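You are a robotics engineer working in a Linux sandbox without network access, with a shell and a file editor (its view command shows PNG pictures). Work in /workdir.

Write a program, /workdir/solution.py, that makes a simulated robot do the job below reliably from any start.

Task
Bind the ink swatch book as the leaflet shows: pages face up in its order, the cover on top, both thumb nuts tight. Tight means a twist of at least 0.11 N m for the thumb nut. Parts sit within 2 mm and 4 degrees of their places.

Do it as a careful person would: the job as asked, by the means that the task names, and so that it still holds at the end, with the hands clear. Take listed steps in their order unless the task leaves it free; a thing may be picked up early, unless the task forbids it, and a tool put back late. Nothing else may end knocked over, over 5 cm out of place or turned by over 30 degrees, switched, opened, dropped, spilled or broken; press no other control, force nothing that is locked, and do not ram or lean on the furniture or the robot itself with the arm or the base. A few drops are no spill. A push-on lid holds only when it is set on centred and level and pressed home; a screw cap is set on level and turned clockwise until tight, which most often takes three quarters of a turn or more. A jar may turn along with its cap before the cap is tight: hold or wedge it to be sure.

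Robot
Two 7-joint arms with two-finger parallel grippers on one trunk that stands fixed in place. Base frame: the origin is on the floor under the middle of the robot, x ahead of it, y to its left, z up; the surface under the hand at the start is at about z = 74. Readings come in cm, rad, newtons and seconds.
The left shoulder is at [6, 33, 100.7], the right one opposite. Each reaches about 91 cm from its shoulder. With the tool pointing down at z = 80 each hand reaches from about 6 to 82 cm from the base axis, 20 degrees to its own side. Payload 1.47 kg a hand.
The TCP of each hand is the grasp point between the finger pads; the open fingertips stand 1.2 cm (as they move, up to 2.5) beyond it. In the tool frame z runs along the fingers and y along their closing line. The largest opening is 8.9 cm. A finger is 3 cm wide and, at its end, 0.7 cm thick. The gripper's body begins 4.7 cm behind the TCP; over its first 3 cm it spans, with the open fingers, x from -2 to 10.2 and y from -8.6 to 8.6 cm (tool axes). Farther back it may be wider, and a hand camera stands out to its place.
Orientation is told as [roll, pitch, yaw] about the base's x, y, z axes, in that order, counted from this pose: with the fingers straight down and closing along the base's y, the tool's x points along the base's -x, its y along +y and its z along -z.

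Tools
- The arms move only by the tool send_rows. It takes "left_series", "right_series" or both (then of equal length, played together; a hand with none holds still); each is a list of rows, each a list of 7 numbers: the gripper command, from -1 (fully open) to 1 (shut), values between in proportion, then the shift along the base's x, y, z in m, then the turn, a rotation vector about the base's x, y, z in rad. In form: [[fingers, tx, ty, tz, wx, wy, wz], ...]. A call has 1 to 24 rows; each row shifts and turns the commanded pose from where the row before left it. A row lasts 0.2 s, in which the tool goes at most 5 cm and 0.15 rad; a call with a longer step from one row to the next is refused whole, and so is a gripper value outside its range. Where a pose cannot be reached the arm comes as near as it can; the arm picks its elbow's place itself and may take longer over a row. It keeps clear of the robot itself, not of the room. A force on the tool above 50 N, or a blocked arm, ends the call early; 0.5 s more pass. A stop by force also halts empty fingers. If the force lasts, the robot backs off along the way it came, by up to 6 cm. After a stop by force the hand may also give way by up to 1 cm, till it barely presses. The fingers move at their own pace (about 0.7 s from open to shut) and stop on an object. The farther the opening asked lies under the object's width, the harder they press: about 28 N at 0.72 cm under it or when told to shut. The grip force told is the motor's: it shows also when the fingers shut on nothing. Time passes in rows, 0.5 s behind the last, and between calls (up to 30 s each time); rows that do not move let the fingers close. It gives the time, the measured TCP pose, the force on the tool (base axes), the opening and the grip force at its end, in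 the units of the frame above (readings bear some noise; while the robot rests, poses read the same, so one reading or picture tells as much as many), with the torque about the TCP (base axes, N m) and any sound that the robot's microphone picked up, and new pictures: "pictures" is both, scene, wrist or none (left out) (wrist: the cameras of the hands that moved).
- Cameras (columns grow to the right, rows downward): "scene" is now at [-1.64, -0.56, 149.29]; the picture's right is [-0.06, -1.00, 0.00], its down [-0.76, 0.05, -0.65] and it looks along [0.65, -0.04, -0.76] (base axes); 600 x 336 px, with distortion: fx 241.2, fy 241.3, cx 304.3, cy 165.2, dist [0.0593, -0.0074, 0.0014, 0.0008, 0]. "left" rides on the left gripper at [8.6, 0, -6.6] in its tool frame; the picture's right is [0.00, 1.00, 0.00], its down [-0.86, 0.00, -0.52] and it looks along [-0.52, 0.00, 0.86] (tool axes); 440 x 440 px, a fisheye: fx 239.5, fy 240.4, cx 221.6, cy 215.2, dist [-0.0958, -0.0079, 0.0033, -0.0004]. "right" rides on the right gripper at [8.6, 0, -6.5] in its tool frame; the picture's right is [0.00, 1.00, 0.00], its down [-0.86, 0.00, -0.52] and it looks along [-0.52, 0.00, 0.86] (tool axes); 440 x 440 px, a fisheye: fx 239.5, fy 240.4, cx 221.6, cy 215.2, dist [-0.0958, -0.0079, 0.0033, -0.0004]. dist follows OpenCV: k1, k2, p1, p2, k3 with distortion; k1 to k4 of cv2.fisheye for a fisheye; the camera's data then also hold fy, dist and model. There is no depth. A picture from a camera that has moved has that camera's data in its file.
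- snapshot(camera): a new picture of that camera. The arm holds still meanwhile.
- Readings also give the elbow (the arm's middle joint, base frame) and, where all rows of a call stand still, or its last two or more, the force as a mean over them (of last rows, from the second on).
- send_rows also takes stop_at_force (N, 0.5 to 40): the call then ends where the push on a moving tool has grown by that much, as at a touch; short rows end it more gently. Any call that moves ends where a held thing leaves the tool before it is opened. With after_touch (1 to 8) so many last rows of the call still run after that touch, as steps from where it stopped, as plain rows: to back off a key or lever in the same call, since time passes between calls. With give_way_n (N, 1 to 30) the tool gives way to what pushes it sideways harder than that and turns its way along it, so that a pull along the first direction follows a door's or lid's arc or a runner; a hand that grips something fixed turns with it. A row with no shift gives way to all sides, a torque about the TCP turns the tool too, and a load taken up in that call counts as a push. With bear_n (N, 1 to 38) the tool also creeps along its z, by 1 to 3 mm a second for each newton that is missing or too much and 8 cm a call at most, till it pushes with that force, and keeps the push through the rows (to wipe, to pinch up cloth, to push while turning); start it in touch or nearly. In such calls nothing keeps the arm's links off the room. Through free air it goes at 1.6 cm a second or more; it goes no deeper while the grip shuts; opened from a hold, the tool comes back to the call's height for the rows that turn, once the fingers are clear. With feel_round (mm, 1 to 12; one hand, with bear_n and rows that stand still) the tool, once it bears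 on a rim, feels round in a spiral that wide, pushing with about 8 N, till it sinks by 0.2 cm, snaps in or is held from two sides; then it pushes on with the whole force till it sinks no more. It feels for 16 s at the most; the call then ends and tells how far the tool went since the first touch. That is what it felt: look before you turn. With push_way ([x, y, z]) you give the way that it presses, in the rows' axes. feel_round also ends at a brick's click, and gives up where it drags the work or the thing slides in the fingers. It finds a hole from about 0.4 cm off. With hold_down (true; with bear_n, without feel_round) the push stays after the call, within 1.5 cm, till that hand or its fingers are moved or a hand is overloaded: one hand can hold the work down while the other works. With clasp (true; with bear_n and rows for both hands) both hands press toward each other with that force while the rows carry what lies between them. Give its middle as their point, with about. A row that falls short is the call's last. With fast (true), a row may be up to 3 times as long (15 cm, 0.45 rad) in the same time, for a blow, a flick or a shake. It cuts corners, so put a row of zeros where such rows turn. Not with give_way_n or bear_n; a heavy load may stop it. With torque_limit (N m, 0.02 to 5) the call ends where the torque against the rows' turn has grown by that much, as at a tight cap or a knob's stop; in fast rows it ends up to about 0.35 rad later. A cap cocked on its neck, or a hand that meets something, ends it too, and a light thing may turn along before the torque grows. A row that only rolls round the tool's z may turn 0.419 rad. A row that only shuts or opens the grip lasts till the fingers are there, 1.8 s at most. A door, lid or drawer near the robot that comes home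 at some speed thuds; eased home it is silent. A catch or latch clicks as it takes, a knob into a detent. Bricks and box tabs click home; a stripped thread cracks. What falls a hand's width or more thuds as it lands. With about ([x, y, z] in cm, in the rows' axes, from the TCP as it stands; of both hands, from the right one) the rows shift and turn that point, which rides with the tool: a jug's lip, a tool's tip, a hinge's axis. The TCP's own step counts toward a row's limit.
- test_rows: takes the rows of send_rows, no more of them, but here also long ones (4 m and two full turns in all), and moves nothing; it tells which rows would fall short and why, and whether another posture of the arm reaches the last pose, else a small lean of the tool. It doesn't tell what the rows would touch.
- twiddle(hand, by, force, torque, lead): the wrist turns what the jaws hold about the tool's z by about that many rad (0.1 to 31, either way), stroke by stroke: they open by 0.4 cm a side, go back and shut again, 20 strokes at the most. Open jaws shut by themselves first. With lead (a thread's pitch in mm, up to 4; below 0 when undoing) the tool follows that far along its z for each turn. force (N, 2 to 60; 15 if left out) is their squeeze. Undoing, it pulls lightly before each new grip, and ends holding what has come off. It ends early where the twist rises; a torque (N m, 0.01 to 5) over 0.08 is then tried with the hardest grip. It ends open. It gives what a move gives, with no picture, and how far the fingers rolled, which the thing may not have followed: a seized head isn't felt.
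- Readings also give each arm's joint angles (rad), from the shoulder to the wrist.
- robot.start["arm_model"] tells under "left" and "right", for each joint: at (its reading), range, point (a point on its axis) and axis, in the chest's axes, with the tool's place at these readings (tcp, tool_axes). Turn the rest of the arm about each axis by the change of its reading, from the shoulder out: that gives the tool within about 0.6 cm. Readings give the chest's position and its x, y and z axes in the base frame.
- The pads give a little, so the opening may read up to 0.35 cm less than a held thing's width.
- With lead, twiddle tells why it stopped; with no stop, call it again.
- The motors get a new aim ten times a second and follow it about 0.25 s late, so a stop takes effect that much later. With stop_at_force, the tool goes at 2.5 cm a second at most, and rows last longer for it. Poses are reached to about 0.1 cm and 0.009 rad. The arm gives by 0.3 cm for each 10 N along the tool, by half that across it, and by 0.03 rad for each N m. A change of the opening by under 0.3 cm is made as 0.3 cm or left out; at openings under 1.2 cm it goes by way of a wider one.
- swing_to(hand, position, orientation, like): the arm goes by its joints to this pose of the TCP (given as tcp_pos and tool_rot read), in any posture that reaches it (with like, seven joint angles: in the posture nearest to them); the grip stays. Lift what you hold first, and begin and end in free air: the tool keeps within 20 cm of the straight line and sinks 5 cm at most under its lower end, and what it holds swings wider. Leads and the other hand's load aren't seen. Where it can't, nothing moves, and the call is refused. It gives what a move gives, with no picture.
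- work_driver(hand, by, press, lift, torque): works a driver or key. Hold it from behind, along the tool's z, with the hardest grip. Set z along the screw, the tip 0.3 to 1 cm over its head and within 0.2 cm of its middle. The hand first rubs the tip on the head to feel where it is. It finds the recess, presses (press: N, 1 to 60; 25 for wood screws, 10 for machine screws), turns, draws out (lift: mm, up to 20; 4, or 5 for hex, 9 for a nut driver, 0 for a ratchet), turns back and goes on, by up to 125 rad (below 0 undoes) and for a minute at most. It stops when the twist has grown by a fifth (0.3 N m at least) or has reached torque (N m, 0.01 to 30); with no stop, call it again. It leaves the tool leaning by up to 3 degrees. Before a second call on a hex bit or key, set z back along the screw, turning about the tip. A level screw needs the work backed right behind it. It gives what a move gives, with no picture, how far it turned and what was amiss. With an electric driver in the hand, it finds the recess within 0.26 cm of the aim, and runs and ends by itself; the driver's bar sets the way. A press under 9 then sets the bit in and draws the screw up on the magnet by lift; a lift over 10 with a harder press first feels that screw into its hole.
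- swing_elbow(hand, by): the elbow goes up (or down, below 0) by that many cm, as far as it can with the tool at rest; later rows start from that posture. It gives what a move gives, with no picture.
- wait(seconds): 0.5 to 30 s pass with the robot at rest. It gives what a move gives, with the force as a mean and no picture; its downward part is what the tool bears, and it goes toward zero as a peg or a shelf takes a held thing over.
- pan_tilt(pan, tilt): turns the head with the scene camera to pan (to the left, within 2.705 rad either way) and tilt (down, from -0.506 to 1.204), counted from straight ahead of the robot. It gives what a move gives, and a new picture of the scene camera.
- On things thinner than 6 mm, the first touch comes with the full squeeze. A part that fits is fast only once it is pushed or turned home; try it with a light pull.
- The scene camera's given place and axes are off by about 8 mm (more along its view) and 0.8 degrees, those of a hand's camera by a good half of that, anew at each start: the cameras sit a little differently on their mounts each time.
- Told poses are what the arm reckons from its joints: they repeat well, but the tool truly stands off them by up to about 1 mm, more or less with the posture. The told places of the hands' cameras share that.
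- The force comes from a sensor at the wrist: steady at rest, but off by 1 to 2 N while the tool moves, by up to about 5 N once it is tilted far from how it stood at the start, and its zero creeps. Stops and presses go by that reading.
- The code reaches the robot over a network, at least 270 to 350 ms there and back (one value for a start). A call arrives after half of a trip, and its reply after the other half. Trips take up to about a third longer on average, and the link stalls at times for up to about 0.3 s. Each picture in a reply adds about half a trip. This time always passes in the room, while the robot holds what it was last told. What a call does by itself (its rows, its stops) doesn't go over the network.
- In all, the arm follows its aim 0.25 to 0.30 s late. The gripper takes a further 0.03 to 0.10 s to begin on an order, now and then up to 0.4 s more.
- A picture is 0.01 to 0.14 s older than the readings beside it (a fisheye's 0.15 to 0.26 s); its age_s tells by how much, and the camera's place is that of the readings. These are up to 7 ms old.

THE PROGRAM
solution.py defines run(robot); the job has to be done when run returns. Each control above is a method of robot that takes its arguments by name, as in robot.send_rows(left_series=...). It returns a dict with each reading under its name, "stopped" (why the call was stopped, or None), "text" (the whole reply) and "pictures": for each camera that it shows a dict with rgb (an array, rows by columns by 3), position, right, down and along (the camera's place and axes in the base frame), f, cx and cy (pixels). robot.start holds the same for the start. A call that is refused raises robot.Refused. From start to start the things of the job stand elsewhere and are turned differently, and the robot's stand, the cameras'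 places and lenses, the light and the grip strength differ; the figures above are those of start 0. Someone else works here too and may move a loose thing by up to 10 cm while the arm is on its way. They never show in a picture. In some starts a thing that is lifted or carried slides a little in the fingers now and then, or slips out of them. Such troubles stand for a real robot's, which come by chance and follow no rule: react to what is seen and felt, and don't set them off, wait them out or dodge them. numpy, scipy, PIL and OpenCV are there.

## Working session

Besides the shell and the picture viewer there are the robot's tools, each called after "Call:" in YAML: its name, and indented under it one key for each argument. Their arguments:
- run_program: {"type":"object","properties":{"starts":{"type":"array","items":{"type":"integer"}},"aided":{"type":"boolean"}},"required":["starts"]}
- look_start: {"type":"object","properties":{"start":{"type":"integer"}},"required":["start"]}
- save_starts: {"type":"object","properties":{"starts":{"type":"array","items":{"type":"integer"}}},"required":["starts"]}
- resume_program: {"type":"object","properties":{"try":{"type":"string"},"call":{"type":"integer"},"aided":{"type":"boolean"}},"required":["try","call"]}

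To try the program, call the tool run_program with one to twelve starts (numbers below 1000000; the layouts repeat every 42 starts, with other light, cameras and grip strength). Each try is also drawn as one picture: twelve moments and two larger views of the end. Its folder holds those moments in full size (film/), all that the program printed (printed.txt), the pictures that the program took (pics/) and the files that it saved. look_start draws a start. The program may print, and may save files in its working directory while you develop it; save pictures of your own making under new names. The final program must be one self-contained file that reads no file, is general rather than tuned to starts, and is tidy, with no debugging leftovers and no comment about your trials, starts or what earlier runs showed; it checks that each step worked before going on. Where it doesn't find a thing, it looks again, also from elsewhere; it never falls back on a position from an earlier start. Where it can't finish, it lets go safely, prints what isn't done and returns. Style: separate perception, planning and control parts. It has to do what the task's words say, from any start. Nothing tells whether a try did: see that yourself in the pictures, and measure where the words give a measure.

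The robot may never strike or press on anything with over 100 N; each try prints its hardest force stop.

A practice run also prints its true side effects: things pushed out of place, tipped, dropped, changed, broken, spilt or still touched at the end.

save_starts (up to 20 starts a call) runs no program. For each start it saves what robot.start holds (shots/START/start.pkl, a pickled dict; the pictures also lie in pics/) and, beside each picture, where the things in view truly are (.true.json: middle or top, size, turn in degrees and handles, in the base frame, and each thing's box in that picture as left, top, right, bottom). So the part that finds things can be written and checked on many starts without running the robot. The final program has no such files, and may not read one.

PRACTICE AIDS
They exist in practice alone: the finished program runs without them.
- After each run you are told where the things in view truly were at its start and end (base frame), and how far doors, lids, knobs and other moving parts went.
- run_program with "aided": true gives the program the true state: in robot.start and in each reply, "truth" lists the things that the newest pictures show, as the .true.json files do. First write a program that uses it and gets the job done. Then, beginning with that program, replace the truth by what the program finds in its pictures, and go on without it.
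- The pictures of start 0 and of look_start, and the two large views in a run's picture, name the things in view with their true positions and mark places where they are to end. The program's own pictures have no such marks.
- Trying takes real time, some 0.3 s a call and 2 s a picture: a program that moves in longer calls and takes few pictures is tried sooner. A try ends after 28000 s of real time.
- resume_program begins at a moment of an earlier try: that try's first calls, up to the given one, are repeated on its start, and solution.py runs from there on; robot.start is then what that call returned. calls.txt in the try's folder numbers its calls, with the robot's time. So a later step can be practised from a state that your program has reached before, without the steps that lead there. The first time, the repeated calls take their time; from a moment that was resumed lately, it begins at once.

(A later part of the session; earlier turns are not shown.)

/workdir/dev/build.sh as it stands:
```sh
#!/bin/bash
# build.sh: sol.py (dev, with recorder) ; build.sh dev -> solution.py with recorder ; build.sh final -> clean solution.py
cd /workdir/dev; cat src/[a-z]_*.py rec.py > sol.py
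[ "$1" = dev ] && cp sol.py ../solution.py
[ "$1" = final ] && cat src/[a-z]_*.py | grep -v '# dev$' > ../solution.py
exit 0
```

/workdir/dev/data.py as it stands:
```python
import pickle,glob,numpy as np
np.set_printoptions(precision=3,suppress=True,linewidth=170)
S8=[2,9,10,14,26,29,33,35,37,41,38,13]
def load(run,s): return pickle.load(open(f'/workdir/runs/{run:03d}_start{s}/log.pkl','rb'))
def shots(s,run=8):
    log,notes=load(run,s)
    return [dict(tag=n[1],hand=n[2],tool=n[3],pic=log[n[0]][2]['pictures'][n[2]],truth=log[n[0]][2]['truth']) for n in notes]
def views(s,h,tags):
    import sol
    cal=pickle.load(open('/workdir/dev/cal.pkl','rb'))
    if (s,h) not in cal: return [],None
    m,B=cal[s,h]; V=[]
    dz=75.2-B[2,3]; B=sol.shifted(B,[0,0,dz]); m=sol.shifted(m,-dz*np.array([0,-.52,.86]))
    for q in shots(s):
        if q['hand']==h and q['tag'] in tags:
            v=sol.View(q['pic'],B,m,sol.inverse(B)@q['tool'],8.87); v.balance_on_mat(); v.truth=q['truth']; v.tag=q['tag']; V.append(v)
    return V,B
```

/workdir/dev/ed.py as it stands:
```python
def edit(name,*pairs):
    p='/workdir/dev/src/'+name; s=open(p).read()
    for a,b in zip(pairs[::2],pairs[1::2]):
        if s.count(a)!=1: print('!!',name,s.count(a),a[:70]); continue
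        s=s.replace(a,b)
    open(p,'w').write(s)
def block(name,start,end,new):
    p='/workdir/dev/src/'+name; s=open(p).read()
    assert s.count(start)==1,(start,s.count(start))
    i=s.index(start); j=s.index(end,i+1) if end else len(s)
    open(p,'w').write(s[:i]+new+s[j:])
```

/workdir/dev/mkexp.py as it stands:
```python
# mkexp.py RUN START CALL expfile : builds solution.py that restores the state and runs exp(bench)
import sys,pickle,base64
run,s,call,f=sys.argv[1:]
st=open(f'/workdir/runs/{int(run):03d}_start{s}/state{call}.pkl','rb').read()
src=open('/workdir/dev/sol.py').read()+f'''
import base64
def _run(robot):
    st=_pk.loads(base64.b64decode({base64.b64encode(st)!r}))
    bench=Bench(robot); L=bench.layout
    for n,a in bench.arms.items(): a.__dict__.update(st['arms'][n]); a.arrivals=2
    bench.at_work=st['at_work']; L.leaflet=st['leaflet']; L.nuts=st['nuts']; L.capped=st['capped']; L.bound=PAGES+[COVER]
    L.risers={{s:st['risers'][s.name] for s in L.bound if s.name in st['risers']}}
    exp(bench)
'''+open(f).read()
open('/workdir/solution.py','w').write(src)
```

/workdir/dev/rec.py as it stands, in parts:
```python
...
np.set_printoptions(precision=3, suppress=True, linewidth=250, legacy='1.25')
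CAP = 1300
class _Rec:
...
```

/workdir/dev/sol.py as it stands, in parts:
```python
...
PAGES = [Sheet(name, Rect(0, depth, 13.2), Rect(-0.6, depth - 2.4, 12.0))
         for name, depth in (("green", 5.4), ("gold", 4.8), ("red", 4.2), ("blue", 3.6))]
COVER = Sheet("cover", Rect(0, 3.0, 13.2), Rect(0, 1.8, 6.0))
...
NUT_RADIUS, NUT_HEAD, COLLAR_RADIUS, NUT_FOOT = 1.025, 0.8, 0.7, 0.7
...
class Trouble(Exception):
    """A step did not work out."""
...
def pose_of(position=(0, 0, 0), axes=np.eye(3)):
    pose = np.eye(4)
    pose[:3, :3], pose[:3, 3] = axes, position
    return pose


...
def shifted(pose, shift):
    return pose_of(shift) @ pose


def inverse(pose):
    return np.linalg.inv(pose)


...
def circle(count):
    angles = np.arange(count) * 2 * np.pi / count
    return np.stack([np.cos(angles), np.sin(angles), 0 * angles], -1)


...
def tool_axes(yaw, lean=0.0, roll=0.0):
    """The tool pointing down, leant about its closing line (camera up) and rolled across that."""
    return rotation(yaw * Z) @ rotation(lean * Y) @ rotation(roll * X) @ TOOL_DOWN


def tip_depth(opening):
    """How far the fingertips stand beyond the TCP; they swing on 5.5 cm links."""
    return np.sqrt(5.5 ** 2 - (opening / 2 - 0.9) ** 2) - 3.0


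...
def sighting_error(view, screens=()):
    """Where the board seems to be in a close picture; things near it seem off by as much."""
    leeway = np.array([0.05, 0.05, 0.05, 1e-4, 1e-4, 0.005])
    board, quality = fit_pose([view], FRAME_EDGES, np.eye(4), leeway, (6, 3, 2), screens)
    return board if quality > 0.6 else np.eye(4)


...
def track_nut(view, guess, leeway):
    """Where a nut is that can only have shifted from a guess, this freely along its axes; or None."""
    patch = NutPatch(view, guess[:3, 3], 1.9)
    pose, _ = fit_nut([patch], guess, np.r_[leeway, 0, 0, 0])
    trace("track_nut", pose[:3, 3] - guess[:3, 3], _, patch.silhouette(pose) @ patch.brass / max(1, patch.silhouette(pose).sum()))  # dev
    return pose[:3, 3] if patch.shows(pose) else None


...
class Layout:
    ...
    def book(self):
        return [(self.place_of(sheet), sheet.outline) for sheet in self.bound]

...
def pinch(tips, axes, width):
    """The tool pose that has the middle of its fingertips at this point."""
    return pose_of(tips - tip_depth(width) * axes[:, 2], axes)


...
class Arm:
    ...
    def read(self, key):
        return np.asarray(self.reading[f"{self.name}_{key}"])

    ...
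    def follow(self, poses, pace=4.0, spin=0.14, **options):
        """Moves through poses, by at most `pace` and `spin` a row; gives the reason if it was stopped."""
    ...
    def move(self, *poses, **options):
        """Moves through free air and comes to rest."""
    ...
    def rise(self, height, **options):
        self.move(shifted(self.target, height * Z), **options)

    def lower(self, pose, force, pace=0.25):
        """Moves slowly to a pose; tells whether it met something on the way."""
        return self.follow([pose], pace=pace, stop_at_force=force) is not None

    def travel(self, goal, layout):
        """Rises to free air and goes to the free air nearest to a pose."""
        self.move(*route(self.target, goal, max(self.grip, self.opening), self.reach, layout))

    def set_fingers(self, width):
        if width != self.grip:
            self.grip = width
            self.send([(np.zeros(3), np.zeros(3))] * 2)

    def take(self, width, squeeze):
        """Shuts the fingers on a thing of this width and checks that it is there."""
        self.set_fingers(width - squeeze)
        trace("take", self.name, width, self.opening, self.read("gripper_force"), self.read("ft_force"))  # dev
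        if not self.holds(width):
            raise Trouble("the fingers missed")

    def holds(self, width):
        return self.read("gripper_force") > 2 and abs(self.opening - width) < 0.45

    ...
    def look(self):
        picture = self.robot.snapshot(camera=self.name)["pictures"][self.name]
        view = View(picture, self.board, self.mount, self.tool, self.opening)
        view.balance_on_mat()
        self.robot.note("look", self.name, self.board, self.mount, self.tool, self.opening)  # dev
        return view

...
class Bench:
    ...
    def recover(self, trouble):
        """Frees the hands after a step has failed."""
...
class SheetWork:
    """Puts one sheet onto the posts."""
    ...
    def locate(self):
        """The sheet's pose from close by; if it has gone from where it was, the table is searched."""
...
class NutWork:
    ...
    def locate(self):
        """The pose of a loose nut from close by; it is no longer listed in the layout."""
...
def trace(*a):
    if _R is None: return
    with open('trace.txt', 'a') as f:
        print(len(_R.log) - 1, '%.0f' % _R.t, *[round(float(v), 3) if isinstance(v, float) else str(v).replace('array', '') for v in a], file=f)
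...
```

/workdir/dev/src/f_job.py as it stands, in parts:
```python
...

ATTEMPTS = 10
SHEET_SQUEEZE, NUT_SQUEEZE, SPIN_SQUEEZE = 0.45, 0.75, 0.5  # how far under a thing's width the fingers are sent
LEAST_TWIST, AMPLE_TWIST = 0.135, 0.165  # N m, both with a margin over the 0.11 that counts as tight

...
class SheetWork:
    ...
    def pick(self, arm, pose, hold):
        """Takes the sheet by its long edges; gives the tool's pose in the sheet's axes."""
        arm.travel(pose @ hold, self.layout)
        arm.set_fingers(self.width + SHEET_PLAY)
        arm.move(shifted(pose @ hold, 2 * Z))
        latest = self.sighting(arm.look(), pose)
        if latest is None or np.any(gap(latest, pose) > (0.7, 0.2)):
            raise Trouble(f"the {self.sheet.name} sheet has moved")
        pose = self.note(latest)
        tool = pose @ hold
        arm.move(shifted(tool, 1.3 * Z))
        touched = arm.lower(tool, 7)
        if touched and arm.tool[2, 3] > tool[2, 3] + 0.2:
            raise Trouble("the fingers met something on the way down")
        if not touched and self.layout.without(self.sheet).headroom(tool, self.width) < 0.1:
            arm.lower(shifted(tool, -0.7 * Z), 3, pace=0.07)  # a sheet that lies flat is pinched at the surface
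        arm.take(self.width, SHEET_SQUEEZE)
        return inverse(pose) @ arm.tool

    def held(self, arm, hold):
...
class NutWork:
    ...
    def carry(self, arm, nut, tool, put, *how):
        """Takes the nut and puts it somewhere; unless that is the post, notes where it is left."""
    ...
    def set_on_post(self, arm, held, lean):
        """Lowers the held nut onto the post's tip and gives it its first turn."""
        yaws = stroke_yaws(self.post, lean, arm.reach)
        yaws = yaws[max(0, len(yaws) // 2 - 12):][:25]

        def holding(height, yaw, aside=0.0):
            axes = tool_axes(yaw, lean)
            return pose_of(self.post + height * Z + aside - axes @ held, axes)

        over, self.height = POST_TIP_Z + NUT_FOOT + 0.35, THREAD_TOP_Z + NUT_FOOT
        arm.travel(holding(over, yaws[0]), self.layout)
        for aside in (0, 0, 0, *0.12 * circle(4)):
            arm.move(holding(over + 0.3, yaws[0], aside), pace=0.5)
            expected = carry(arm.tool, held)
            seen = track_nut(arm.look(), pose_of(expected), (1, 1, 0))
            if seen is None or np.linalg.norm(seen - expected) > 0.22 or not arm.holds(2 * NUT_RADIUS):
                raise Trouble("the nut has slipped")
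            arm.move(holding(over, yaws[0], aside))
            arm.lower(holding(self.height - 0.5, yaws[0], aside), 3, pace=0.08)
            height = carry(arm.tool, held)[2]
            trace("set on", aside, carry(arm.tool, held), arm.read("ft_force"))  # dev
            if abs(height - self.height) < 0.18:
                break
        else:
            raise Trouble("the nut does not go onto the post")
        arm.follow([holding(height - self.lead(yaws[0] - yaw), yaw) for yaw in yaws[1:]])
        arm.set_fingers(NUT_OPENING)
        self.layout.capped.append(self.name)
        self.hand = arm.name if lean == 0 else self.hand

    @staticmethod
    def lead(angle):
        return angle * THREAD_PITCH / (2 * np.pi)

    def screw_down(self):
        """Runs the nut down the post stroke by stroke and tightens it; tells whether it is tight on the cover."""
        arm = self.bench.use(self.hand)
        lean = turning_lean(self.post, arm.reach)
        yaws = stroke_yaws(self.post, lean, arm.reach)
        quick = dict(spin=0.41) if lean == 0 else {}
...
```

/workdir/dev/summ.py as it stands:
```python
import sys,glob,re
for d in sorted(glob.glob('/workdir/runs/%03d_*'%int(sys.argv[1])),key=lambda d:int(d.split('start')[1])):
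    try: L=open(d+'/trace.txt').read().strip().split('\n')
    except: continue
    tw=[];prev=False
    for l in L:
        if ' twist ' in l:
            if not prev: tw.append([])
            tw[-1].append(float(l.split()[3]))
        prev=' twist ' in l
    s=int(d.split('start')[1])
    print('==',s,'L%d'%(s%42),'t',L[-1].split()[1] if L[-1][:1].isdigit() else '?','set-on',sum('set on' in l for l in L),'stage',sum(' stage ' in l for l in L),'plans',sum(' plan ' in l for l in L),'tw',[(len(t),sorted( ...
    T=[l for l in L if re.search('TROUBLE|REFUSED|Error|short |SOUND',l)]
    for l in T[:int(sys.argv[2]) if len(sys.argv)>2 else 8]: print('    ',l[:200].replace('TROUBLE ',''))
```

```bash
cd /workdir/dev; sed -i "s/a.__dict__.update(st\['arms'\]\[n\]); a.arrivals=2/a.__dict__.update(st['arms'][n]); a.track_aim(); a.grip=a.opening/" mkexp.py; sed -n '176,184p' /workdir/runs/014_start55/calls.txt | cut -c1-150
cat > /tmp/e3.py <<'EOF'
CAP=5000
def exp(bench):
    arm=bench.arms['right']; r=bench.robot; L=bench.layout; L.bound=list(PAGES); bench.at_work={'right'}
    W=SheetWork(bench,COVER); L.sheets[COVER]=pose_of((-8.05,0,-.07)); w=3.0
    def tr():
        o=r.snapshot(camera='right'); return [(t['centre'],t['tilt'],t['foot_top_z']) for t in o.get('truth',[]) if 'cover' in t['name']]
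    def trial(name,play,lift,steps,lean=0):
        pose=W.locate()
        tool=pose@pinch(np.array([0,0,-.27+1.5*lean]),tool_axes(np.pi/2,lean),w)
        arm.travel(tool,L); arm.set_fingers(w+play); arm.move(shifted(tool,.6*Z))
        arm.lower(shifted(tool,-.7*Z),3,pace=.07); z=arm.tool[2,3]
        if lift: arm.follow([shifted(arm.target,lift*Z)])
        out=[]
        for s in steps:
            arm.set_fingers(w+s); out.append((arm.opening,float(arm.read('gripper_force')),float(arm.read('ft_force')[2])))
        trace('RESULT',name,arm.holds(w),z,arm.tool[2,3],out,tr())
        arm.set_fingers(w+1.2); arm.rise(3)
    for rep in range(4):
        for a in (('now',1.2,0,[-.45]),('narrow',.5,0,[-.45]),('steps',1.2,0,[.25,-.1,-.45]),('lift',1.2,.1,[-.45]),('press',.6,-.15,[-.45]),('lean',1.2,0,[-.45],.1),('hard',1.2,0,[-.8])):
            try: trial(*a)
            except Trouble as e: bench.recover(e)
EOF
./build.sh; python3 mkexp.py 14 55 279 /tmp/e3.py
```

```text
176 335.4 s send_rows
177 336.9 s send_rows
178 338.8 s send_rows
179 340.5 s send_rows
180 342.2 s send_rows
181 342.6 s snapshot
182 345.2 s send_rows
183 346.9 s send_rows
184 348.4 s send_rows
```

Call:
resume_program:
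  try: "014_start55"
  call: 181
  aided: true

```text
start 55: the program ran to its end; ended at 1175 s after 379 calls; force stops 0; side effects: none; picture: runs/015_start55/film.png
truly, at the start (base frame, cm): green swatch page middle [72.1, -27.5, 75.8], turned -90.0 degrees; gold swatch page middle [56.9, -27.5, 75.8], turned -90.0 degrees; red swatch page middle [72.7, 8.5, 75.8], turned -90.0 degrees; blue swatch page middle [65.0, -27.5, 75.8], turned -90.0 degrees; swatch book cover middle [65.3, 8.5, 75.8], turned -90.0 degrees; thumb nut middle [59.6, 5.3, 75.4], turned -142.0 degrees; thumb nut middle [61.3, 19.1, 74.5], turned -22.0 degrees; binding board middle [66.5, -9.5, 74.8], turned -90.0 degrees; binding plate middle [68.5, -9.5, 76.1], turned -90.0 degrees
truly, at the end (base frame, cm): green swatch page middle [68.6, -9.5, 75.3], turned -90.0 degrees; gold swatch page middle [69.0, -9.5, 75.6], turned -90.0 degrees; red swatch page middle [69.2, -9.5, 75.8], turned -90.0 degrees; blue swatch page middle [69.5, -9.5, 76.0], turned -90.0 degrees; swatch book cover middle [59.1, -9.5, 75.0], turned -92.0 degrees; thumb nut middle [59.6, 5.3, 75.4], turned -142.0 degrees; thumb nut middle [61.3, 19.1, 74.5], turned -22.0 degrees; binding board middle [66.5, -9.5, 74.8], turned -90.0 degrees; binding plate middle [68.5, -9.5, 76.1], turned -90.0 degrees; swatch book leaflet middle [93.3, -10.2, 87.3], turned -93.0 degrees
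```

```bash
grep -E "RESULT|TROUBLE|Error" /workdir/runs/015_start55/trace.txt | cut -c1-260 | sort -k4,4 -s
```

```text
92 540 RESULT hard True 2.07 2.19 [(3.0, 27.1, 2.1)] [([60.0, -9.5, 75.0], 0, [74.9, 75.1])]
187 746 RESULT hard True 2.071 2.151 [(3.0, 27.2, 2.5)] [([59.9, -9.5, 75.0], 0, [74.9, 75.2])]
282 956 RESULT hard False 2.052 2.442 [(2.16, 0.1, 5.8)] [([59.3, -9.5, 75.0], 0, [74.9, 75.1])]
377 1171 RESULT hard False 2.063 2.442 [(2.24, 0.4, 5.1)] [([59.1, -9.5, 75.0], 0, [74.9, 75.1])]
79 511 RESULT lean True 2.19 2.31 [(3.0, 16.3, 2.1)] [([60.1, -9.5, 75.0], 0, [74.9, 75.2])]
174 717 RESULT lean True 2.201 2.331 [(3.0, 12.9, 2.0)] [([59.9, -9.5, 75.0], 0, [74.9, 75.1])]
269 926 RESULT lean True 2.212 2.312 [(3.0, 13.4, 2.4)] [([59.3, -9.5, 75.0], 1, [74.9, 75.2])]
364 1141 RESULT lean True 2.212 2.312 [(3.0, 16.4, 2.1)] [([59.1, -9.5, 75.0], 0, [74.9, 75.2])]
52 453 RESULT lift True 2.05 2.17 [(3.0, 16.7, -0.9)] [([60.1, -9.5, 75.1], 0, [74.9, 75.2])]
147 658 RESULT lift True 2.05 2.19 [(3.0, 16.4, 0.0)] [([60.0, -9.5, 75.1], 1, [75.0, 75.2])]
242 866 RESULT lift True 2.052 2.162 [(3.0, 13.6, -0.2)] [([59.4, -9.5, 75.0], 1, [74.9, 75.2])]
337 1080 RESULT lift True 2.062 2.192 [(3.0, 16.3, -0.4)] [([59.1, -9.5, 75.1], 1, [74.9, 75.2])]
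23 391 RESULT narrow True 2.12 2.15 [(3.0, 13.1, -0.3)] [([60.3, -9.5, 75.0], 1, [74.9, 75.2])]
118 597 RESULT narrow True 2.13 2.16 [(3.0, 16.4, -0.4)] [([60.0, -9.5, 75.1], 1, [74.9, 75.2])]
213 803 RESULT narrow True 2.121 2.191 [(3.0, 15.6, 2.2)] [([59.9, -9.5, 75.0], 1, [74.9, 75.2])]
308 1016 RESULT narrow False 2.122 2.412 [(2.56, 0.3, 4.4)] [([59.3, -9.5, 75.0], 0, [74.9, 75.1])]
10 362 RESULT now False 2.05 2.39 [(2.56, 0.7, 4.9)] [([60.4, -9.5, 75.0], 0, [74.9, 75.1])]
105 568 RESULT now False 2.06 2.41 [(2.52, 1.2, 5.4)] [([60.1, -9.5, 75.0], 0, [74.9, 75.1])]
200 775 RESULT now True 2.081 2.171 [(3.0, 13.9, 2.1)] [([59.9, -9.5, 75.0], 0, [74.9, 75.1])]
295 986 RESULT now False 2.062 2.412 [(2.52, 0.1, 5.2)] [([59.3, -9.5, 75.0], 0, [74.9, 75.1])]
66 482 RESULT press True 2.12 2.16 [(3.0, 16.6, 4.1)] [([60.1, -9.5, 75.0], 0, [74.9, 75.2])]
161 687 RESULT press True 2.121 2.16 [(3.0, 16.1, 4.7)] [([60.0, -9.5, 75.0], 1, [74.9, 75.2])]
256 896 RESULT press True 2.132 2.182 [(3.0, 15.9, 4.7)] [([59.4, -9.5, 75.0], 0, [74.9, 75.1])]
351 1111 RESULT press False 2.112 2.402 [(2.48, 1.8, 7.3)] [([59.2, -9.5, 75.0], 0, [74.9, 75.1])]
38 423 RESULT steps True 2.06 2.18 [(3.24, 0.0, 1.6), (3.0, 6.3, 2.7), (3.0, 15.5, 2.4)] [([60.2, -9.5, 75.0], 0, [74.9, 75.1])]
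133 628 RESULT steps True 2.05 2.16 [(3.24, 0.5, 1.9), (3.0, 6.2, 2.5), (3.0, 15.1, 2.4)] [([60.0, -9.5, 75.0], 0, [74.9, 75.1])]
228 836 RESULT steps True 2.061 2.171 [(3.28, 0.0, 1.6), (3.0, 3.2, 2.4), (3.0, 14.3, 3.0)] [([59.6, -9.5, 75.0], 0, [74.9, 75.1])]
323 1049 RESULT steps True 2.052 2.142 [(3.24, 0.3, 1.7), (3.0, 6.4, 3.1), (3.0, 15.6, 2.5)] [([59.2, -9.5, 75.0], 0, [74.9, 75.2])]
```

```bash
cd /workdir/dev && python3 - <<'EOF'
from ed import *
edit('f_job.py',
"ATTEMPTS = 10","ATTEMPTS = 16",
"LEAST_TWIST, AMPLE_TWIST = 0.135, 0.165  # N m, both with a margin over the 0.11 that counts as tight","LEAST_TWIST, AMPLE_TWIST = 0.125, 0.165  # N m, both with a margin over the 0.11 that counts as tight",
"""            arm.lower(shifted(tool, -0.7 * Z), 3, pace=0.07)  # a sheet that lies flat is pinched at the surface
        arm.take(self.width, SHEET_SQUEEZE)
        return inverse(pose) @ arm.tool
""",'''            self.close_along_surface(arm)
        arm.take(self.width, SHEET_SQUEEZE)
        return inverse(pose) @ arm.tool

    def close_along_surface(self, arm):
        """Feels for the surface under a flat sheet and closes in gently, lest the fingertips ride up on it."""
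        arm.lower(shifted(arm.target, -0.7 * Z), 3, pace=0.07)
        arm.follow([shifted(arm.target, (tip_depth(self.width) - tip_depth(arm.opening)) * Z)])
        for play in (0.25, -0.1):
            arm.set_fingers(self.width + play)
''')
block('f_job.py','''        for aside in (0, 0, 0,''','''            trace("set on"''','''        for aside in (0, 0, 0, *0.1 * circle(4)):
            arm.move(holding(over + 0.3, yaws[0]), pace=0.5)
            aside = aside - self.offset_in_fingers(arm, held)
            arm.move(holding(over, yaws[0], aside))
            arm.lower(holding(self.height - 0.5, yaws[0], aside), 3, pace=0.08)
            height = carry(arm.tool, held)[2]
''')
edit('f_job.py','''    @staticmethod
    def lead(angle):''','''    def offset_in_fingers(self, arm, held):
        """How far the held nut is from where the arm has it; a picture tells that best across its line of sight."""
        view, expected = arm.look(), carry(arm.tool, held)
        seen = track_nut(view, pose_of(expected), (1, 1, 0))
        if seen is None or np.linalg.norm(seen - expected) > 0.22 or not arm.holds(2 * NUT_RADIUS):
            raise Trouble("the nut has slipped")
        seen = carry(inverse(sighting_error(view, self.layout.book())), seen)
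        axes = arm.tool[:3, :3]
        return axes @ ((seen - expected) @ axes * [0.3, 0.9, 0])

    @staticmethod
    def lead(angle):''',
'''        arm.follow([holding(height - self.lead(yaws[0] - yaw), yaw) for yaw in yaws[1:]])''','''        arm.follow([holding(height - self.lead(yaws[0] - yaw), yaw) for yaw in yaws[1:]])''')
EOF
sed -i 's/^CAP = 1300/CAP = 1700/' rec.py; ./build.sh dev
```

```text
(no output)
```

Call:
run_program:
  starts: [85,87,88,89,90,91,92,95,96,99,101,102]
  aided: true

```text
start 85: the program ran to its end; ended at 859 s after 408 calls; force stops 0; side effects: none; picture: runs/016_start85/film.png
truly, at the start (base frame, cm): green swatch page middle [72.1, -12.5, 75.8], turned -90.0 degrees; gold swatch page middle [56.9, -12.5, 75.8], turned -90.0 degrees; red swatch page middle [72.7, 23.5, 75.8], turned -90.0 degrees; blue swatch page middle [65.0, -12.5, 75.8], turned -90.0 degrees; swatch book cover middle [65.3, 23.5, 75.8], turned -90.0 degrees; thumb nut middle [54.0, 21.9, 75.4], turned -45.0 degrees; thumb nut middle [55.0, 7.7, 75.4], turned 77.0 degrees
truly, at the end (base frame, cm): green swatch page middle [68.6, 5.5, 75.3], turned -91.0 degrees; gold swatch page middle [68.9, 5.5, 75.5], turned -90.0 degrees; red swatch page middle [69.2, 5.5, 75.8], turned -90.0 degrees; blue swatch page middle [69.5, 5.5, 76.0], turned -90.0 degrees; swatch book cover middle [69.8, 5.5, 76.2], turned -90.0 degrees; thumb nut middle [70.0, 0.9, 76.9], turned 21.0 degrees

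start 87: the program ran to its end; ended at 876 s after 427 calls; force stops 0; side effects: none; picture: runs/016_start87/film.png
truly, at the start (base frame, cm): green swatch page middle [72.1, -22.5, 75.8], turned -90.0 degrees; gold swatch page middle [56.9, -22.5, 75.8], turned -90.0 degrees; red swatch page middle [72.7, 13.5, 75.8], turned -90.0 degrees; blue swatch page middle [65.0, -22.5, 75.8], turned -90.0 degrees; swatch book cover middle [65.3, 13.5, 75.8], turned -90.0 degrees; thumb nut middle [55.2, 7.0, 75.4], turned 89.0 degrees; thumb nut middle [54.5, 12.4, 75.4], turned 159.0 degrees; binding board middle [66.5, -4.5, 74.8], turned -90.0 degrees; binding plate middle [68.5, -4.5, 76.1], turned -90.0 degrees
truly, at the end (base frame, cm): green swatch page middle [68.6, -4.4, 75.3], turned -90.0 degrees; gold swatch page middle [68.9, -4.4, 75.5], turned -90.0 degrees; red swatch page middle [69.2, -4.4, 75.8], turned -90.0 degrees; blue swatch page middle [69.5, -4.4, 76.0], turned -90.0 degrees; swatch book cover middle [69.8, -4.4, 76.2], turned -90.0 degrees; thumb nut middle [70.0, -9.0, 76.9], turned 24.0 degrees; thumb nut middle [70.1, 0.2, 76.9], turned 109.0 degrees

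start 88: the program ran to its end; ended at 718 s after 374 calls; force stops 0; side effects: none; picture: runs/016_start88/film.png
truly, at the start (base frame, cm): green swatch page middle [72.1, -17.5, 75.8], turned -90.0 degrees; gold swatch page middle [56.9, -17.5, 75.8], turned -90.0 degrees; red swatch page middle [72.7, 18.5, 75.8], turned -90.0 degrees; blue swatch page middle [65.0, -17.5, 75.8], turned -90.0 degrees; swatch book cover middle [65.3, 18.5, 75.8], turned -90.0 degrees; thumb nut middle [60.7, 6.4, 75.4], turned 39.0 degrees; thumb nut middle [55.4, -1.7, 75.4], turned 87.0 degrees
truly, at the end (base frame, cm): green swatch page middle [68.6, 0.7, 75.3], turned -90.0 degrees; gold swatch page middle [68.9, 0.6, 75.5], turned -90.0 degrees; red swatch page middle [69.2, 0.6, 75.8], turned -90.0 degrees; blue swatch page middle [69.5, 0.6, 76.0], turned -90.0 degrees; swatch book cover middle [69.8, 0.6, 76.3], turned -90.0 degrees; thumb nut middle [70.0, 5.2, 76.9], turned 6.0 degrees; thumb nut middle [70.0, -4.0, 76.9], turned 22.0 degrees

start 89: the program ran to its end; ended at 737 s after 365 calls; force stops 0; side effects: none; picture: runs/016_start89/film.png
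truly, at the start (base frame, cm): green swatch page middle [72.1, -17.5, 75.8], turned -90.0 degrees; gold swatch page middle [56.9, -17.5, 75.8], turned -90.0 degrees; red swatch page middle [72.7, 18.5, 75.8], turned -90.0 degrees; blue swatch page middle [65.0, -17.5, 75.8], turned -90.0 degrees; swatch book cover middle [65.3, 18.5, 75.8], turned -90.0 degrees; thumb nut middle [58.6, 12.6, 75.4], turned 35.0 degrees; thumb nut middle [59.4, 27.3, 75.4], turned 145.0 degrees; binding board middle [66.5, 0.5, 74.8], turned -90.0 degrees; binding plate middle [68.4, 0.5, 76.1], turned -90.0 degrees
truly, at the end (base frame, cm): green swatch page middle [68.6, 0.6, 75.3], turned -90.0 degrees; gold swatch page middle [68.9, 0.5, 75.5], turned -90.0 degrees; red swatch page middle [69.2, 0.6, 75.8], turned -90.0 degrees; blue swatch page middle [69.5, 0.6, 76.0], turned -90.0 degrees; swatch book cover middle [69.8, 0.6, 76.3], turned -90.0 degrees; thumb nut middle [70.0, -4.0, 76.9], turned -15.0 degrees; thumb nut middle [70.0, 5.2, 76.9], turned 33.0 degrees

start 90: the program ran to its end; ended at 741 s after 372 calls; force stops 0; side effects: none; picture: runs/016_start90/film.png
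truly, at the start (base frame, cm): green swatch page middle [67.1, -12.5, 75.8], turned -90.0 degrees; gold swatch page middle [51.9, -12.5, 75.8], turned -90.0 degrees; red swatch page middle [67.7, 23.5, 75.8], turned -90.0 degrees; blue swatch page middle [60.0, -12.5, 75.8], turned -90.0 degrees; swatch book cover middle [60.3, 23.5, 75.8], turned -90.0 degrees; thumb nut middle [54.0, 32.1, 75.4], turned 139.0 degrees; thumb nut middle [48.4, 3.9, 75.4], turned -74.0 degrees; binding board middle [61.5, 5.5, 74.8], turned -90.0 degrees; binding plate middle [63.5, 5.5, 76.1], turned -90.0 degrees
truly, at the end (base frame, cm): green swatch page middle [63.5, 5.5, 75.3], turned -91.0 degrees; gold swatch page middle [63.8, 5.4, 75.5], turned -91.0 degrees; red swatch page middle [64.2, 5.4, 75.8], turned -91.0 degrees; blue swatch page middle [64.5, 5.4, 76.0], turned -91.0 degrees; swatch book cover middle [64.8, 5.4, 76.2], turned -91.0 degrees; thumb nut middle [65.0, 10.1, 76.9], turned 69.0 degrees; thumb nut middle [64.9, 0.9, 76.9], turned -104.0 degrees; binding board middle [61.5, 5.5, 74.8], turned -90.0 degrees; binding plate middle [63.4, 5.5, 76.1], turned -91.0 degrees

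start 91: the program ran to its end; ended at 697 s after 350 calls; force stops 0; side effects: none; picture: runs/016_start91/film.png
truly, at the start (base frame, cm): green swatch page middle [67.1, -27.5, 75.8], turned -90.0 degrees; gold swatch page middle [51.9, -27.5, 75.8], turned -90.0 degrees; red swatch page middle [67.7, 8.5, 75.8], turned -90.0 degrees; blue swatch page middle [60.0, -27.5, 75.8], turned -90.0 degrees; swatch book cover middle [60.3, 8.5, 75.8], turned -90.0 degrees; thumb nut middle [50.1, 6.8, 75.4], turned -94.0 degrees; thumb nut middle [45.6, -7.8, 74.5], turned 161.0 degrees; binding board middle [61.5, -9.5, 74.8], turned -90.0 degrees; binding plate middle [63.5, -9.5, 76.1], turned -90.0 degrees
truly, at the end (base frame, cm): green swatch page middle [63.6, -9.5, 75.3], turned -91.0 degrees; gold swatch page middle [63.9, -9.5, 75.5], turned -91.0 degrees; red swatch page middle [64.1, -9.5, 75.8], turned -91.0 degrees; blue swatch page middle [64.5, -9.5, 76.0], turned -91.0 degrees; swatch book cover middle [64.8, -9.5, 76.2], turned -91.0 degrees; thumb nut middle [65.0, -4.9, 76.9], turned -150.0 degrees; thumb nut middle [65.0, -14.1, 76.9], turned 32.0 degrees; binding board middle [61.5, -9.5, 74.8], turned -90.0 degrees; binding plate middle [63.5, -9.5, 76.1], turned -91.0 degrees

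start 92: the program ran to its end; ended at 802 s after 403 calls; force stops 0; side effects: none; picture: runs/016_start92/film.png
truly, at the start (base frame, cm): green swatch page middle [67.1, -22.5, 75.8], turned -90.0 degrees; gold swatch page middle [51.9, -22.5, 75.8], turned -90.0 degrees; red swatch page middle [67.7, 13.5, 75.8], turned -90.0 degrees; blue swatch page middle [60.0, -22.5, 75.8], turned -90.0 degrees; swatch book cover middle [60.3, 13.5, 75.8], turned -90.0 degrees; thumb nut middle [56.5, -11.3, 75.4], turned -54.0 degrees; thumb nut middle [57.9, 23.8, 74.5], turned 165.0 degrees; binding board middle [61.5, -4.5, 74.8], turned -90.0 degrees; binding plate middle [63.5, -4.5, 76.1], turned -90.0 degrees
truly, at the end (base frame, cm): green swatch page middle [63.6, -4.5, 75.3], turned -91.0 degrees; gold swatch page middle [63.9, -4.5, 75.5], turned -91.0 degrees; red swatch page middle [64.2, -4.6, 75.8], turned -91.0 degrees; blue swatch page middle [64.4, -4.6, 76.0], turned -91.0 degrees; swatch book cover middle [64.8, -4.6, 76.2], turned -91.0 degrees; thumb nut middle [64.9, -9.2, 76.9], turned -104.0 degrees; thumb nut middle [65.0, 0.0, 76.9], turned 92.0 degrees; binding board middle [61.5, -4.5, 74.8], turned -90.0 degrees; binding plate middle [63.4, -4.5, 76.1], turned -91.0 degrees

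start 95: the program ran to its end; ended at 688 s after 344 calls; force stops 0; side effects: none; picture: runs/016_start95/film.png
truly, at the start (base frame, cm): green swatch page middle [72.1, -17.5, 75.8], turned -90.0 degrees; gold swatch page middle [56.9, -17.5, 75.8], turned -90.0 degrees; red swatch page middle [72.7, 18.5, 75.8], turned -90.0 degrees; blue swatch page middle [65.0, -17.5, 75.8], turned -90.0 degrees; swatch book cover middle [65.3, 18.5, 75.8], turned -90.0 degrees; thumb nut middle [57.4, 26.3, 75.4], turned -111.0 degrees; thumb nut middle [56.0, -4.6, 75.4], turned -115.0 degrees; binding board middle [66.5, 0.5, 74.8], turned -90.0 degrees; binding plate middle [68.4, 0.5, 76.1], turned -90.0 degrees
truly, at the end (base frame, cm): green swatch page middle [68.6, 0.5, 75.3], turned -91.0 degrees; gold swatch page middle [68.9, 0.5, 75.5], turned -91.0 degrees; red swatch page middle [69.2, 0.5, 75.8], turned -91.0 degrees; blue swatch page middle [69.5, 0.5, 76.0], turned -91.0 degrees; swatch book cover middle [69.8, 0.5, 76.2], turned -91.0 degrees; thumb nut middle [70.0, 5.1, 76.9], turned -177.0 degrees; thumb nut middle [70.0, -4.1, 76.9], turned -174.0 degrees

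start 96: the program ran to its end; ended at 1040 s after 498 calls; force stops 0; side effects: none; picture: runs/016_start96/film.png
truly, at the start (base frame, cm): green swatch page middle [72.1, -22.5, 75.8], turned -90.0 degrees; gold swatch page middle [56.9, -22.5, 75.8], turned -90.0 degrees; red swatch page middle [72.7, 13.5, 75.8], turned -90.0 degrees; blue swatch page middle [65.0, -22.5, 75.8], turned -90.0 degrees; swatch book cover middle [65.3, 13.5, 75.8], turned -90.0 degrees; thumb nut middle [58.5, -10.1, 75.4], turned 94.0 degrees; thumb nut middle [51.0, -19.6, 74.5], turned 62.0 degrees
truly, at the end (base frame, cm): green swatch page middle [68.6, -4.5, 75.3], turned -90.0 degrees; gold swatch page middle [68.8, -4.5, 75.5], turned -90.0 degrees; red swatch page middle [69.1, -4.6, 75.8], turned -91.0 degrees; blue swatch page middle [69.5, -4.5, 76.0], turned -91.0 degrees; swatch book cover middle [69.7, -4.5, 76.2], turned -91.0 degrees; thumb nut middle [70.0, 0.0, 76.9], turned 55.0 degrees; thumb nut middle [69.9, -9.2, 76.9], turned 17.0 degrees

start 99: the program ran to its end; ended at 684 s after 342 calls; force stops 0; side effects: none; picture: runs/016_start99/film.png
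truly, at the start (base frame, cm): green swatch page middle [67.1, -12.5, 75.8], turned -90.0 degrees; gold swatch page middle [51.9, -12.5, 75.8], turned -90.0 degrees; red swatch page middle [67.7, 23.5, 75.8], turned -90.0 degrees; blue swatch page middle [60.0, -12.5, 75.8], turned -90.0 degrees; swatch book cover middle [60.3, 23.5, 75.8], turned -90.0 degrees; thumb nut middle [50.1, 29.5, 75.4], turned 100.0 degrees; thumb nut middle [53.0, 4.5, 75.4], turned -23.0 degrees; binding board middle [61.5, 5.5, 74.8], turned -90.0 degrees; binding plate middle [63.4, 5.5, 76.1], turned -90.0 degrees
truly, at the end (base frame, cm): green swatch page middle [63.6, 5.6, 75.3], turned -90.0 degrees; gold swatch page middle [63.9, 5.5, 75.5], turned -91.0 degrees; red swatch page middle [64.2, 5.5, 75.8], turned -91.0 degrees; blue swatch page middle [64.5, 5.5, 76.0], turned -91.0 degrees; swatch book cover middle [64.8, 5.5, 76.2], turned -90.0 degrees; thumb nut middle [65.0, 10.1, 76.9], turned 46.0 degrees; thumb nut middle [65.0, 0.9, 76.9], turned -78.0 degrees; binding board middle [61.5, 5.5, 74.8], turned -90.0 degrees; binding plate middle [63.5, 5.5, 76.1], turned -91.0 degrees

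start 101: the program ran to its end; ended at 798 s after 417 calls; force stops 0; side effects: none; picture: runs/016_start101/film.png
truly, at the start (base frame, cm): green swatch page middle [72.1, -17.5, 75.8], turned -90.0 degrees; gold swatch page middle [56.9, -17.5, 75.8], turned -90.0 degrees; red swatch page middle [72.7, 18.5, 75.8], turned -90.0 degrees; blue swatch page middle [65.0, -17.5, 75.8], turned -90.0 degrees; swatch book cover middle [65.3, 18.5, 75.8], turned -90.0 degrees; thumb nut middle [56.1, 19.3, 75.4], turned -91.0 degrees; thumb nut middle [57.2, -4.6, 75.4], turned 89.0 degrees; binding board middle [66.5, 0.5, 74.8], turned -90.0 degrees; binding plate middle [68.5, 0.5, 76.1], turned -90.0 degrees
truly, at the end (base frame, cm): green swatch page middle [68.6, 0.6, 75.3], turned -91.0 degrees; gold swatch page middle [68.9, 0.5, 75.5], turned -91.0 degrees; red swatch page middle [69.2, 0.5, 75.8], turned -91.0 degrees; blue swatch page middle [69.5, 0.5, 76.0], turned -91.0 degrees; swatch book cover middle [69.7, 0.5, 76.3], turned -91.0 degrees; thumb nut middle [70.0, 5.1, 76.9], turned -153.0 degrees; thumb nut middle [70.0, -4.1, 76.9], turned 28.0 degrees

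start 102: the program ran to its end; ended at 681 s after 348 calls; force stops 0; side effects: none; picture: runs/016_start102/film.png
truly, at the start (base frame, cm): green swatch page middle [67.1, -22.5, 75.8], turned -90.0 degrees; gold swatch page middle [51.9, -22.5, 75.8], turned -90.0 degrees; red swatch page middle [67.7, 13.5, 75.8], turned -90.0 degrees; blue swatch page middle [60.0, -22.5, 75.8], turned -90.0 degrees; swatch book cover middle [60.3, 13.5, 75.8], turned -90.0 degrees; thumb nut middle [57.9, -2.8, 75.4], turned -43.0 degrees; thumb nut middle [47.9, 15.0, 75.4], turned -99.0 degrees; binding board middle [61.5, -4.5, 74.8], turned -90.0 degrees; binding plate middle [63.5, -4.5, 76.1], turned -90.0 degrees
truly, at the end (base frame, cm): green swatch page middle [63.6, -4.4, 75.3], turned -90.0 degrees; gold swatch page middle [63.9, -4.5, 75.5], turned -90.0 degrees; red swatch page middle [64.1, -4.4, 75.8], turned -91.0 degrees; blue swatch page middle [64.4, -4.5, 76.0], turned -91.0 degrees; swatch book cover middle [64.8, -4.5, 76.2], turned -91.0 degrees; thumb nut middle [65.0, -9.1, 76.9], turned -90.0 degrees; thumb nut middle [65.0, 0.1, 76.9], turned -153.0 degrees; binding board middle [61.5, -4.5, 74.8], turned -90.0 degrees; binding plate middle [63.4, -4.4, 76.1], turned -91.0 degrees
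```

```bash
cd /workdir/dev; python3 summ.py 16 12
```

```text
== 85 L1 t 852 set-on 2 stage 0 plans 5 tw [(4, [0.17, 0.19]), (13, [0.17, 0.19])] 
== 87 L3 t 870 set-on 2 stage 0 plans 6 tw [(6, [0.2, 0.2]), (5, [0.19, 0.2])] 
     166 301 the cover sheet does not go onto the posts
== 88 L4 t 712 set-on 4 stage 0 plans 5 tw [(16, [0.14, 0.14]), (16, [0.15, 0.15])] 
== 89 L5 t 729 set-on 2 stage 0 plans 5 tw [(2, [0.17, 0.17]), (16, [0.16, 0.18])] 
     187 354 a part has slipped from the fingers
== 90 L6 t 734 set-on 2 stage 0 plans 5 tw [(16, [0.15, 0.16]), (16, [0.16, 0.2])] 
== 91 L7 t 692 set-on 2 stage 0 plans 5 tw [(5, [0.18, 0.22]), (3, [0.19, 0.19])] 
== 92 L8 t 796 set-on 2 stage 3 plans 5 tw [(6, [0.18, 0.19]), (6, [0.17, 0.18])] 
     292 571 the nut has moved
== 95 L11 t 682 set-on 2 stage 0 plans 5 tw [(8, [0.21, 0.22]), (3, [0.17, 0.18])] 
== 96 L12 t 1034 set-on 2 stage 1 plans 8 tw [(9, [0.18, 0.23]), (6, [0.2, 0.22])] 
     166 317 the cover sheet does not go onto the posts
     182 346 the fingers missed
     215 405 the fingers missed
== 99 L15 t 677 set-on 2 stage 0 plans 5 tw [(4, [0.18, 0.18]), (6, [0.19, 0.2])] 
== 101 L17 t 792 set-on 2 stage 0 plans 8 tw [(6, [0.17, 0.23]), (8, [0.19, 0.23])] 
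     166 304 the cover sheet does not go onto the posts
     181 326 the fingers missed
     207 372 the cover sheet has moved
== 102 L18 t 676 set-on 3 stage 0 plans 5 tw [(6, [0.2, 0.2]), (4, [0.17, 0.18])] 
```

```bash
cd /workdir/runs; for s in 87 96 101; do echo == $s; awk '$1>=148 && $1<=240' 016_start$s/trace.txt | grep -v -E "2.05|track_nut" | cut -c1-200; done; python3 - <<'EOF'
import sys; sys.path.insert(0,'/workdir/dev')
from data import *
log,notes=load(16,85)
for i,(n,kw,o) in list(enumerate(log))[-12:]:
    if o.get('truth'): print(i,n,[(t['centre']) for t in o['truth'] if 'nut' in t['name']])
EOF
grep -E " twist " 016_start88/trace.txt | awk '{printf "%s(%s) ",$4,$5}'
```

```text
== 87
149 269 sighting [1.062 0.048 0.924] (([0.012, 0.048, 0.004]), ([0.002, 0.034, 0.002])) [ 0.033 -0.017  0.011]
152 277 plan cover left [-3.311 18.021  0.73 ] [0.    1.99  1.836] [-0.    -0.199 -0.98 ] [1.35 0.   1.15]
159 288 take left 3.0 2.99 9.6 [0.2 0.4 0.3]
163 293 sighting [ 1.279 -0.282  4.33 ] (([-0.012, -0.328,  1.053]), ([-0.228, -0.317,  0.048])) [-0.038  0.055 -0.131]
166 301 TROUBLE the cover sheet does not go onto the posts
171 312 plan cover right [-8.081 -0.038 -0.07 ] [ 0.    -1.5    2.197] [ 0.  0. -1.] [1.35 0.   1.15]
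178 324 stopped right  the force on the tool changed b  along as the tool got [-8.066 -1.544  2.039] [-1.2  0.2  1.6]
182 329 take right 3.0 2.99 10.2 [-1.1 -0.1  1.2]
186 333 sighting [1.4   0.002 3.249] (([0.076, 0.053, 0.01 ]), ([-0.005,  0.007,  0.001])) [ 0.021 -0.022  0.035]
189 338 sighting [ 1.353 -0.012  1.584] (([-0.009, -0.019, -0.011]), ([ 0.004,  0.022, -0.002])) [ 0.05  -0.044  0.024]
194 345 sighting [1.345 0.04  1.161] (([-0.005,  0.04 ,  0.011]), ([-0.   ,  0.014, -0.001])) [ 0.036 -0.013 -0.017]
194 345 CHECKPOINT
201 364 nut [-14.103  16.801   0.531] [ 0.032 -0.017  0.999]
214 392 stopped left  the force on the tool changed b  along as the tool got [1.167 4.283 4.63 ] [0.2 0.6 0.6]
214 392 set on [-0.03   0.032 -0.   ] [1.511 4.584 2.303] [0.2 0.6 0.6]
== 96
149 284 sighting [ 1.052 -0.011  0.962] (([ 0.002, -0.011,  0.042]), ([ 0.002,  0.037, -0.004])) [0.018 0.012 0.002]
152 292 plan cover left [-3.125 17.993  0.73 ] [0.    1.99  1.836] [-0.    -0.199 -0.98 ] [1.35 0.   1.15]
159 304 take left 3.0 3.01 12.5 [0.  0.1 0.5]
163 309 sighting [ 1.332 -0.286  3.957] (([-0.002, -0.25 ,  0.776]), ([-0.106, -0.317,  0.032])) [ 0.027 -0.     0.08 ]
166 317 TROUBLE the cover sheet does not go onto the posts
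171 328 plan cover right [-8.041  3.026 -0.07 ] [ 0.    -1.5    2.197] [ 0.  0. -1.] [1.35 0.   1.15]
178 340 stopped right  the force on the tool changed b  along as the tool got [-7.944  1.512  2.06 ] [-0.6 -0.5  0.4]
182 346 take right 3.0 2.48 0.2 [ 0.3 -0.5  3. ]
182 346 TROUBLE the fingers missed
193 366 survey left {'cover': ([-8.027,  3.012, -0.07 ])} [([-9.95, -5.75,  0.  ]), ([-17.306, -15.106,   0.   ])]
202 383 survey right {'cover': ([-8.027,  3.012, -0.07 ])} [([-9.884, -5.75 ,  0.   ]), ([-17.306, -15.106,   0.   ])]
204 388 plan cover right [-8.083  2.994 -0.07 ] [0.    0.    2.197] [ 0.  0. -1.] [1.35 0.   1.15]
211 400 stopped right  the force on the tool changed b  along as the tool got [-8.062  3.032  2.04 ] [ 0.  -0.3  0. ]
215 405 stopped right  the held thing left the tool; t s now the measured one [-8.042  2.992  2.4  ] [-0.1 -0.2  0.5]
215 405 take right 3.0 2.48 0.0 [-0.1 -0.2  0.5]
215 405 TROUBLE the fingers missed
219 411 plan cover right [-7.98   2.928 -0.07 ] [0.    3.    2.197] [ 0.  0. -1.] [1.35 0.   1.15]
226 423 stopped right  the force on the tool changed b  along as the tool got [-7.907  5.872  2.04 ] [ 0.2 -0.7  0.1]
230 428 take right 3.0 3.01 12.5 [ 0.  -0.5 -0.6]
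234 433 sighting [1.32  0.026 3.317] (([0.013, 0.069, 0.118]), ([-0.031,  0.006, -0.001])) [ 0.026 -0.004  0.015]
237 438 sighting [1.321 0.044 1.567] (([ 0.004,  0.019, -0.017]), ([ 0.006, -0.011, -0.001])) [0.028 0.027 0.023]
== 101
149 272 sighting [ 1.032 -0.033  0.95 ] (([-0.018, -0.033,  0.03 ]), ([ 0.005,  0.045, -0.004])) [ 0.008 -0.028  0.004]
152 279 plan cover left [-3.178 17.963  0.73 ] [0.    1.5   1.817] [ 0.  0. -1.] [1.35 0.   1.15]
159 290 take left 3.0 3.01 13.3 [ 0.3 -0.2  0.4]
163 296 sighting [ 1.288 -0.533  3.968] (([-0.078, -0.554,  0.745]), ([-0.097, -0.387,  0.026])) [-0.006  0.046  0.015]
166 304 TROUBLE the cover sheet does not go onto the posts
170 309 plan cover left [-7.964  3.394 -0.07 ] [0.    1.5   2.197] [ 0.  0. -1.] [1.35 0.   1.15]
181 326 stopped left the held thing left the tool; th s now the measured one [-7.868  4.891  2.419] [ 0.2 -0.4  1.5]
181 326 take left 3.0 2.34 0.1 [ 0.2 -0.4  1.5]
181 326 TROUBLE the fingers missed
191 340 survey left {'cover': ([-8.085,  3.384, -0.07 ])} [([-12.424,  18.922,   0.   ]), ([-11.266,  -5.25 ,   0.   ])]
200 357 survey right {'cover': ([-8.085,  3.384, -0.07 ])} [([-11.286,  -5.133,   0.   ]), ([-12.424,  18.922,   0.   ])]
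203 366 plan cover left [-8.061  3.436 -0.07 ] [0.    1.5   2.197] [ 0.  0. -1.] [1.35 0.   1.15]
207 372 TROUBLE the cover sheet has moved
211 377 plan cover right [-6.984 -3.697 -0.07 ] [ 0.    -4.246  2.335] [-0.     0.1   -0.995] [1.35 0.   1.15]
219 394 stopped right  the force on the tool changed b  along as the tool got [-6.988 -7.988  2.218] [-0.7 -0.1  1. ]
223 400 take right 3.0 3.01 14.2 [-0.3 -0.1  0.7]
227 404 sighting [1.373 0.056 3.261] (([ 0.024,  0.043, -0.   ]), ([0.002, 0.019, 0.002])) [ 0.008 -0.016 -0.035]
230 409 sighting [ 1.288 -0.045  1.626] (([ 0.004, -0.021,  0.005]), ([-0.002,  0.018,  0.   ])) [ 0.026 -0.029 -0.008]
235 416 sighting [ 1.293 -0.024  1.213] (([-0.057, -0.024,  0.063]), ([-0.031,  0.049,  0.004])) [ 0.001 -0.018 -0.052]
235 416 CHECKPOINT
397 send_rows [[70.1, 10.1, 76.9], [70.0, 0.9, 76.9]]
398 send_rows [[70.1, 10.1, 76.9], [70.0, 0.9, 77.0]]
399 send_rows [[70.0, 10.1, 77.0], [70.0, 0.9, 77.0]]
400 send_rows [[70.1, 10.1, 76.9], [70.0, 0.9, 76.9]]
401 send_rows [[70.1, 10.1, 76.9], [70.0, 0.9, 76.9]]
402 send_rows [[70.1, 10.1, 76.9], [70.0, 0.9, 76.9]]
403 send_rows [[70.1, 10.1, 76.9], [70.0, 0.9, 76.9]]
404 send_rows [[70.1, 10.1, 76.9], [70.0, 0.9, 76.9]]
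405 send_rows [[70.1, 10.1, 76.9], [70.0, 0.9, 76.9]]
406 snapshot [[70.1, 10.1, 76.9], [70.0, 0.9, 76.9]]
407 send_rows [[70.1, 10.1, 76.9], [70.0, 0.9, 76.9]]
408 send_rows [[70.1, 10.1, 76.9], [70.0, 0.9, 76.9]]
0.09(19.9) 0.14(20.2) 0.13(19.8) 0.14(19.3) 0.07(20.4) 0.06(19.8) -0.01(19.8) 0.12(19.4) 0.11(19.9) 0.08(19.9) 0.07(19.7) 0.04(19.9) 0.06(20.1) 0.14(20.4) 0.09(20.0) 0.08(19.8) 0.15(19.5) 0.1(20.1) 0.08(19.3) 0.04(20.2) 0.02(19.7) 0.09(20.0) 0.15(19.8) 0.12(20.0) 0.09(20.1) 0.04(19.7) 0.07(19.8) 0.11(20.5) 0.13(20.1) 0.1(20.3) 0.06(20.5) 0.01(20.0) 
```

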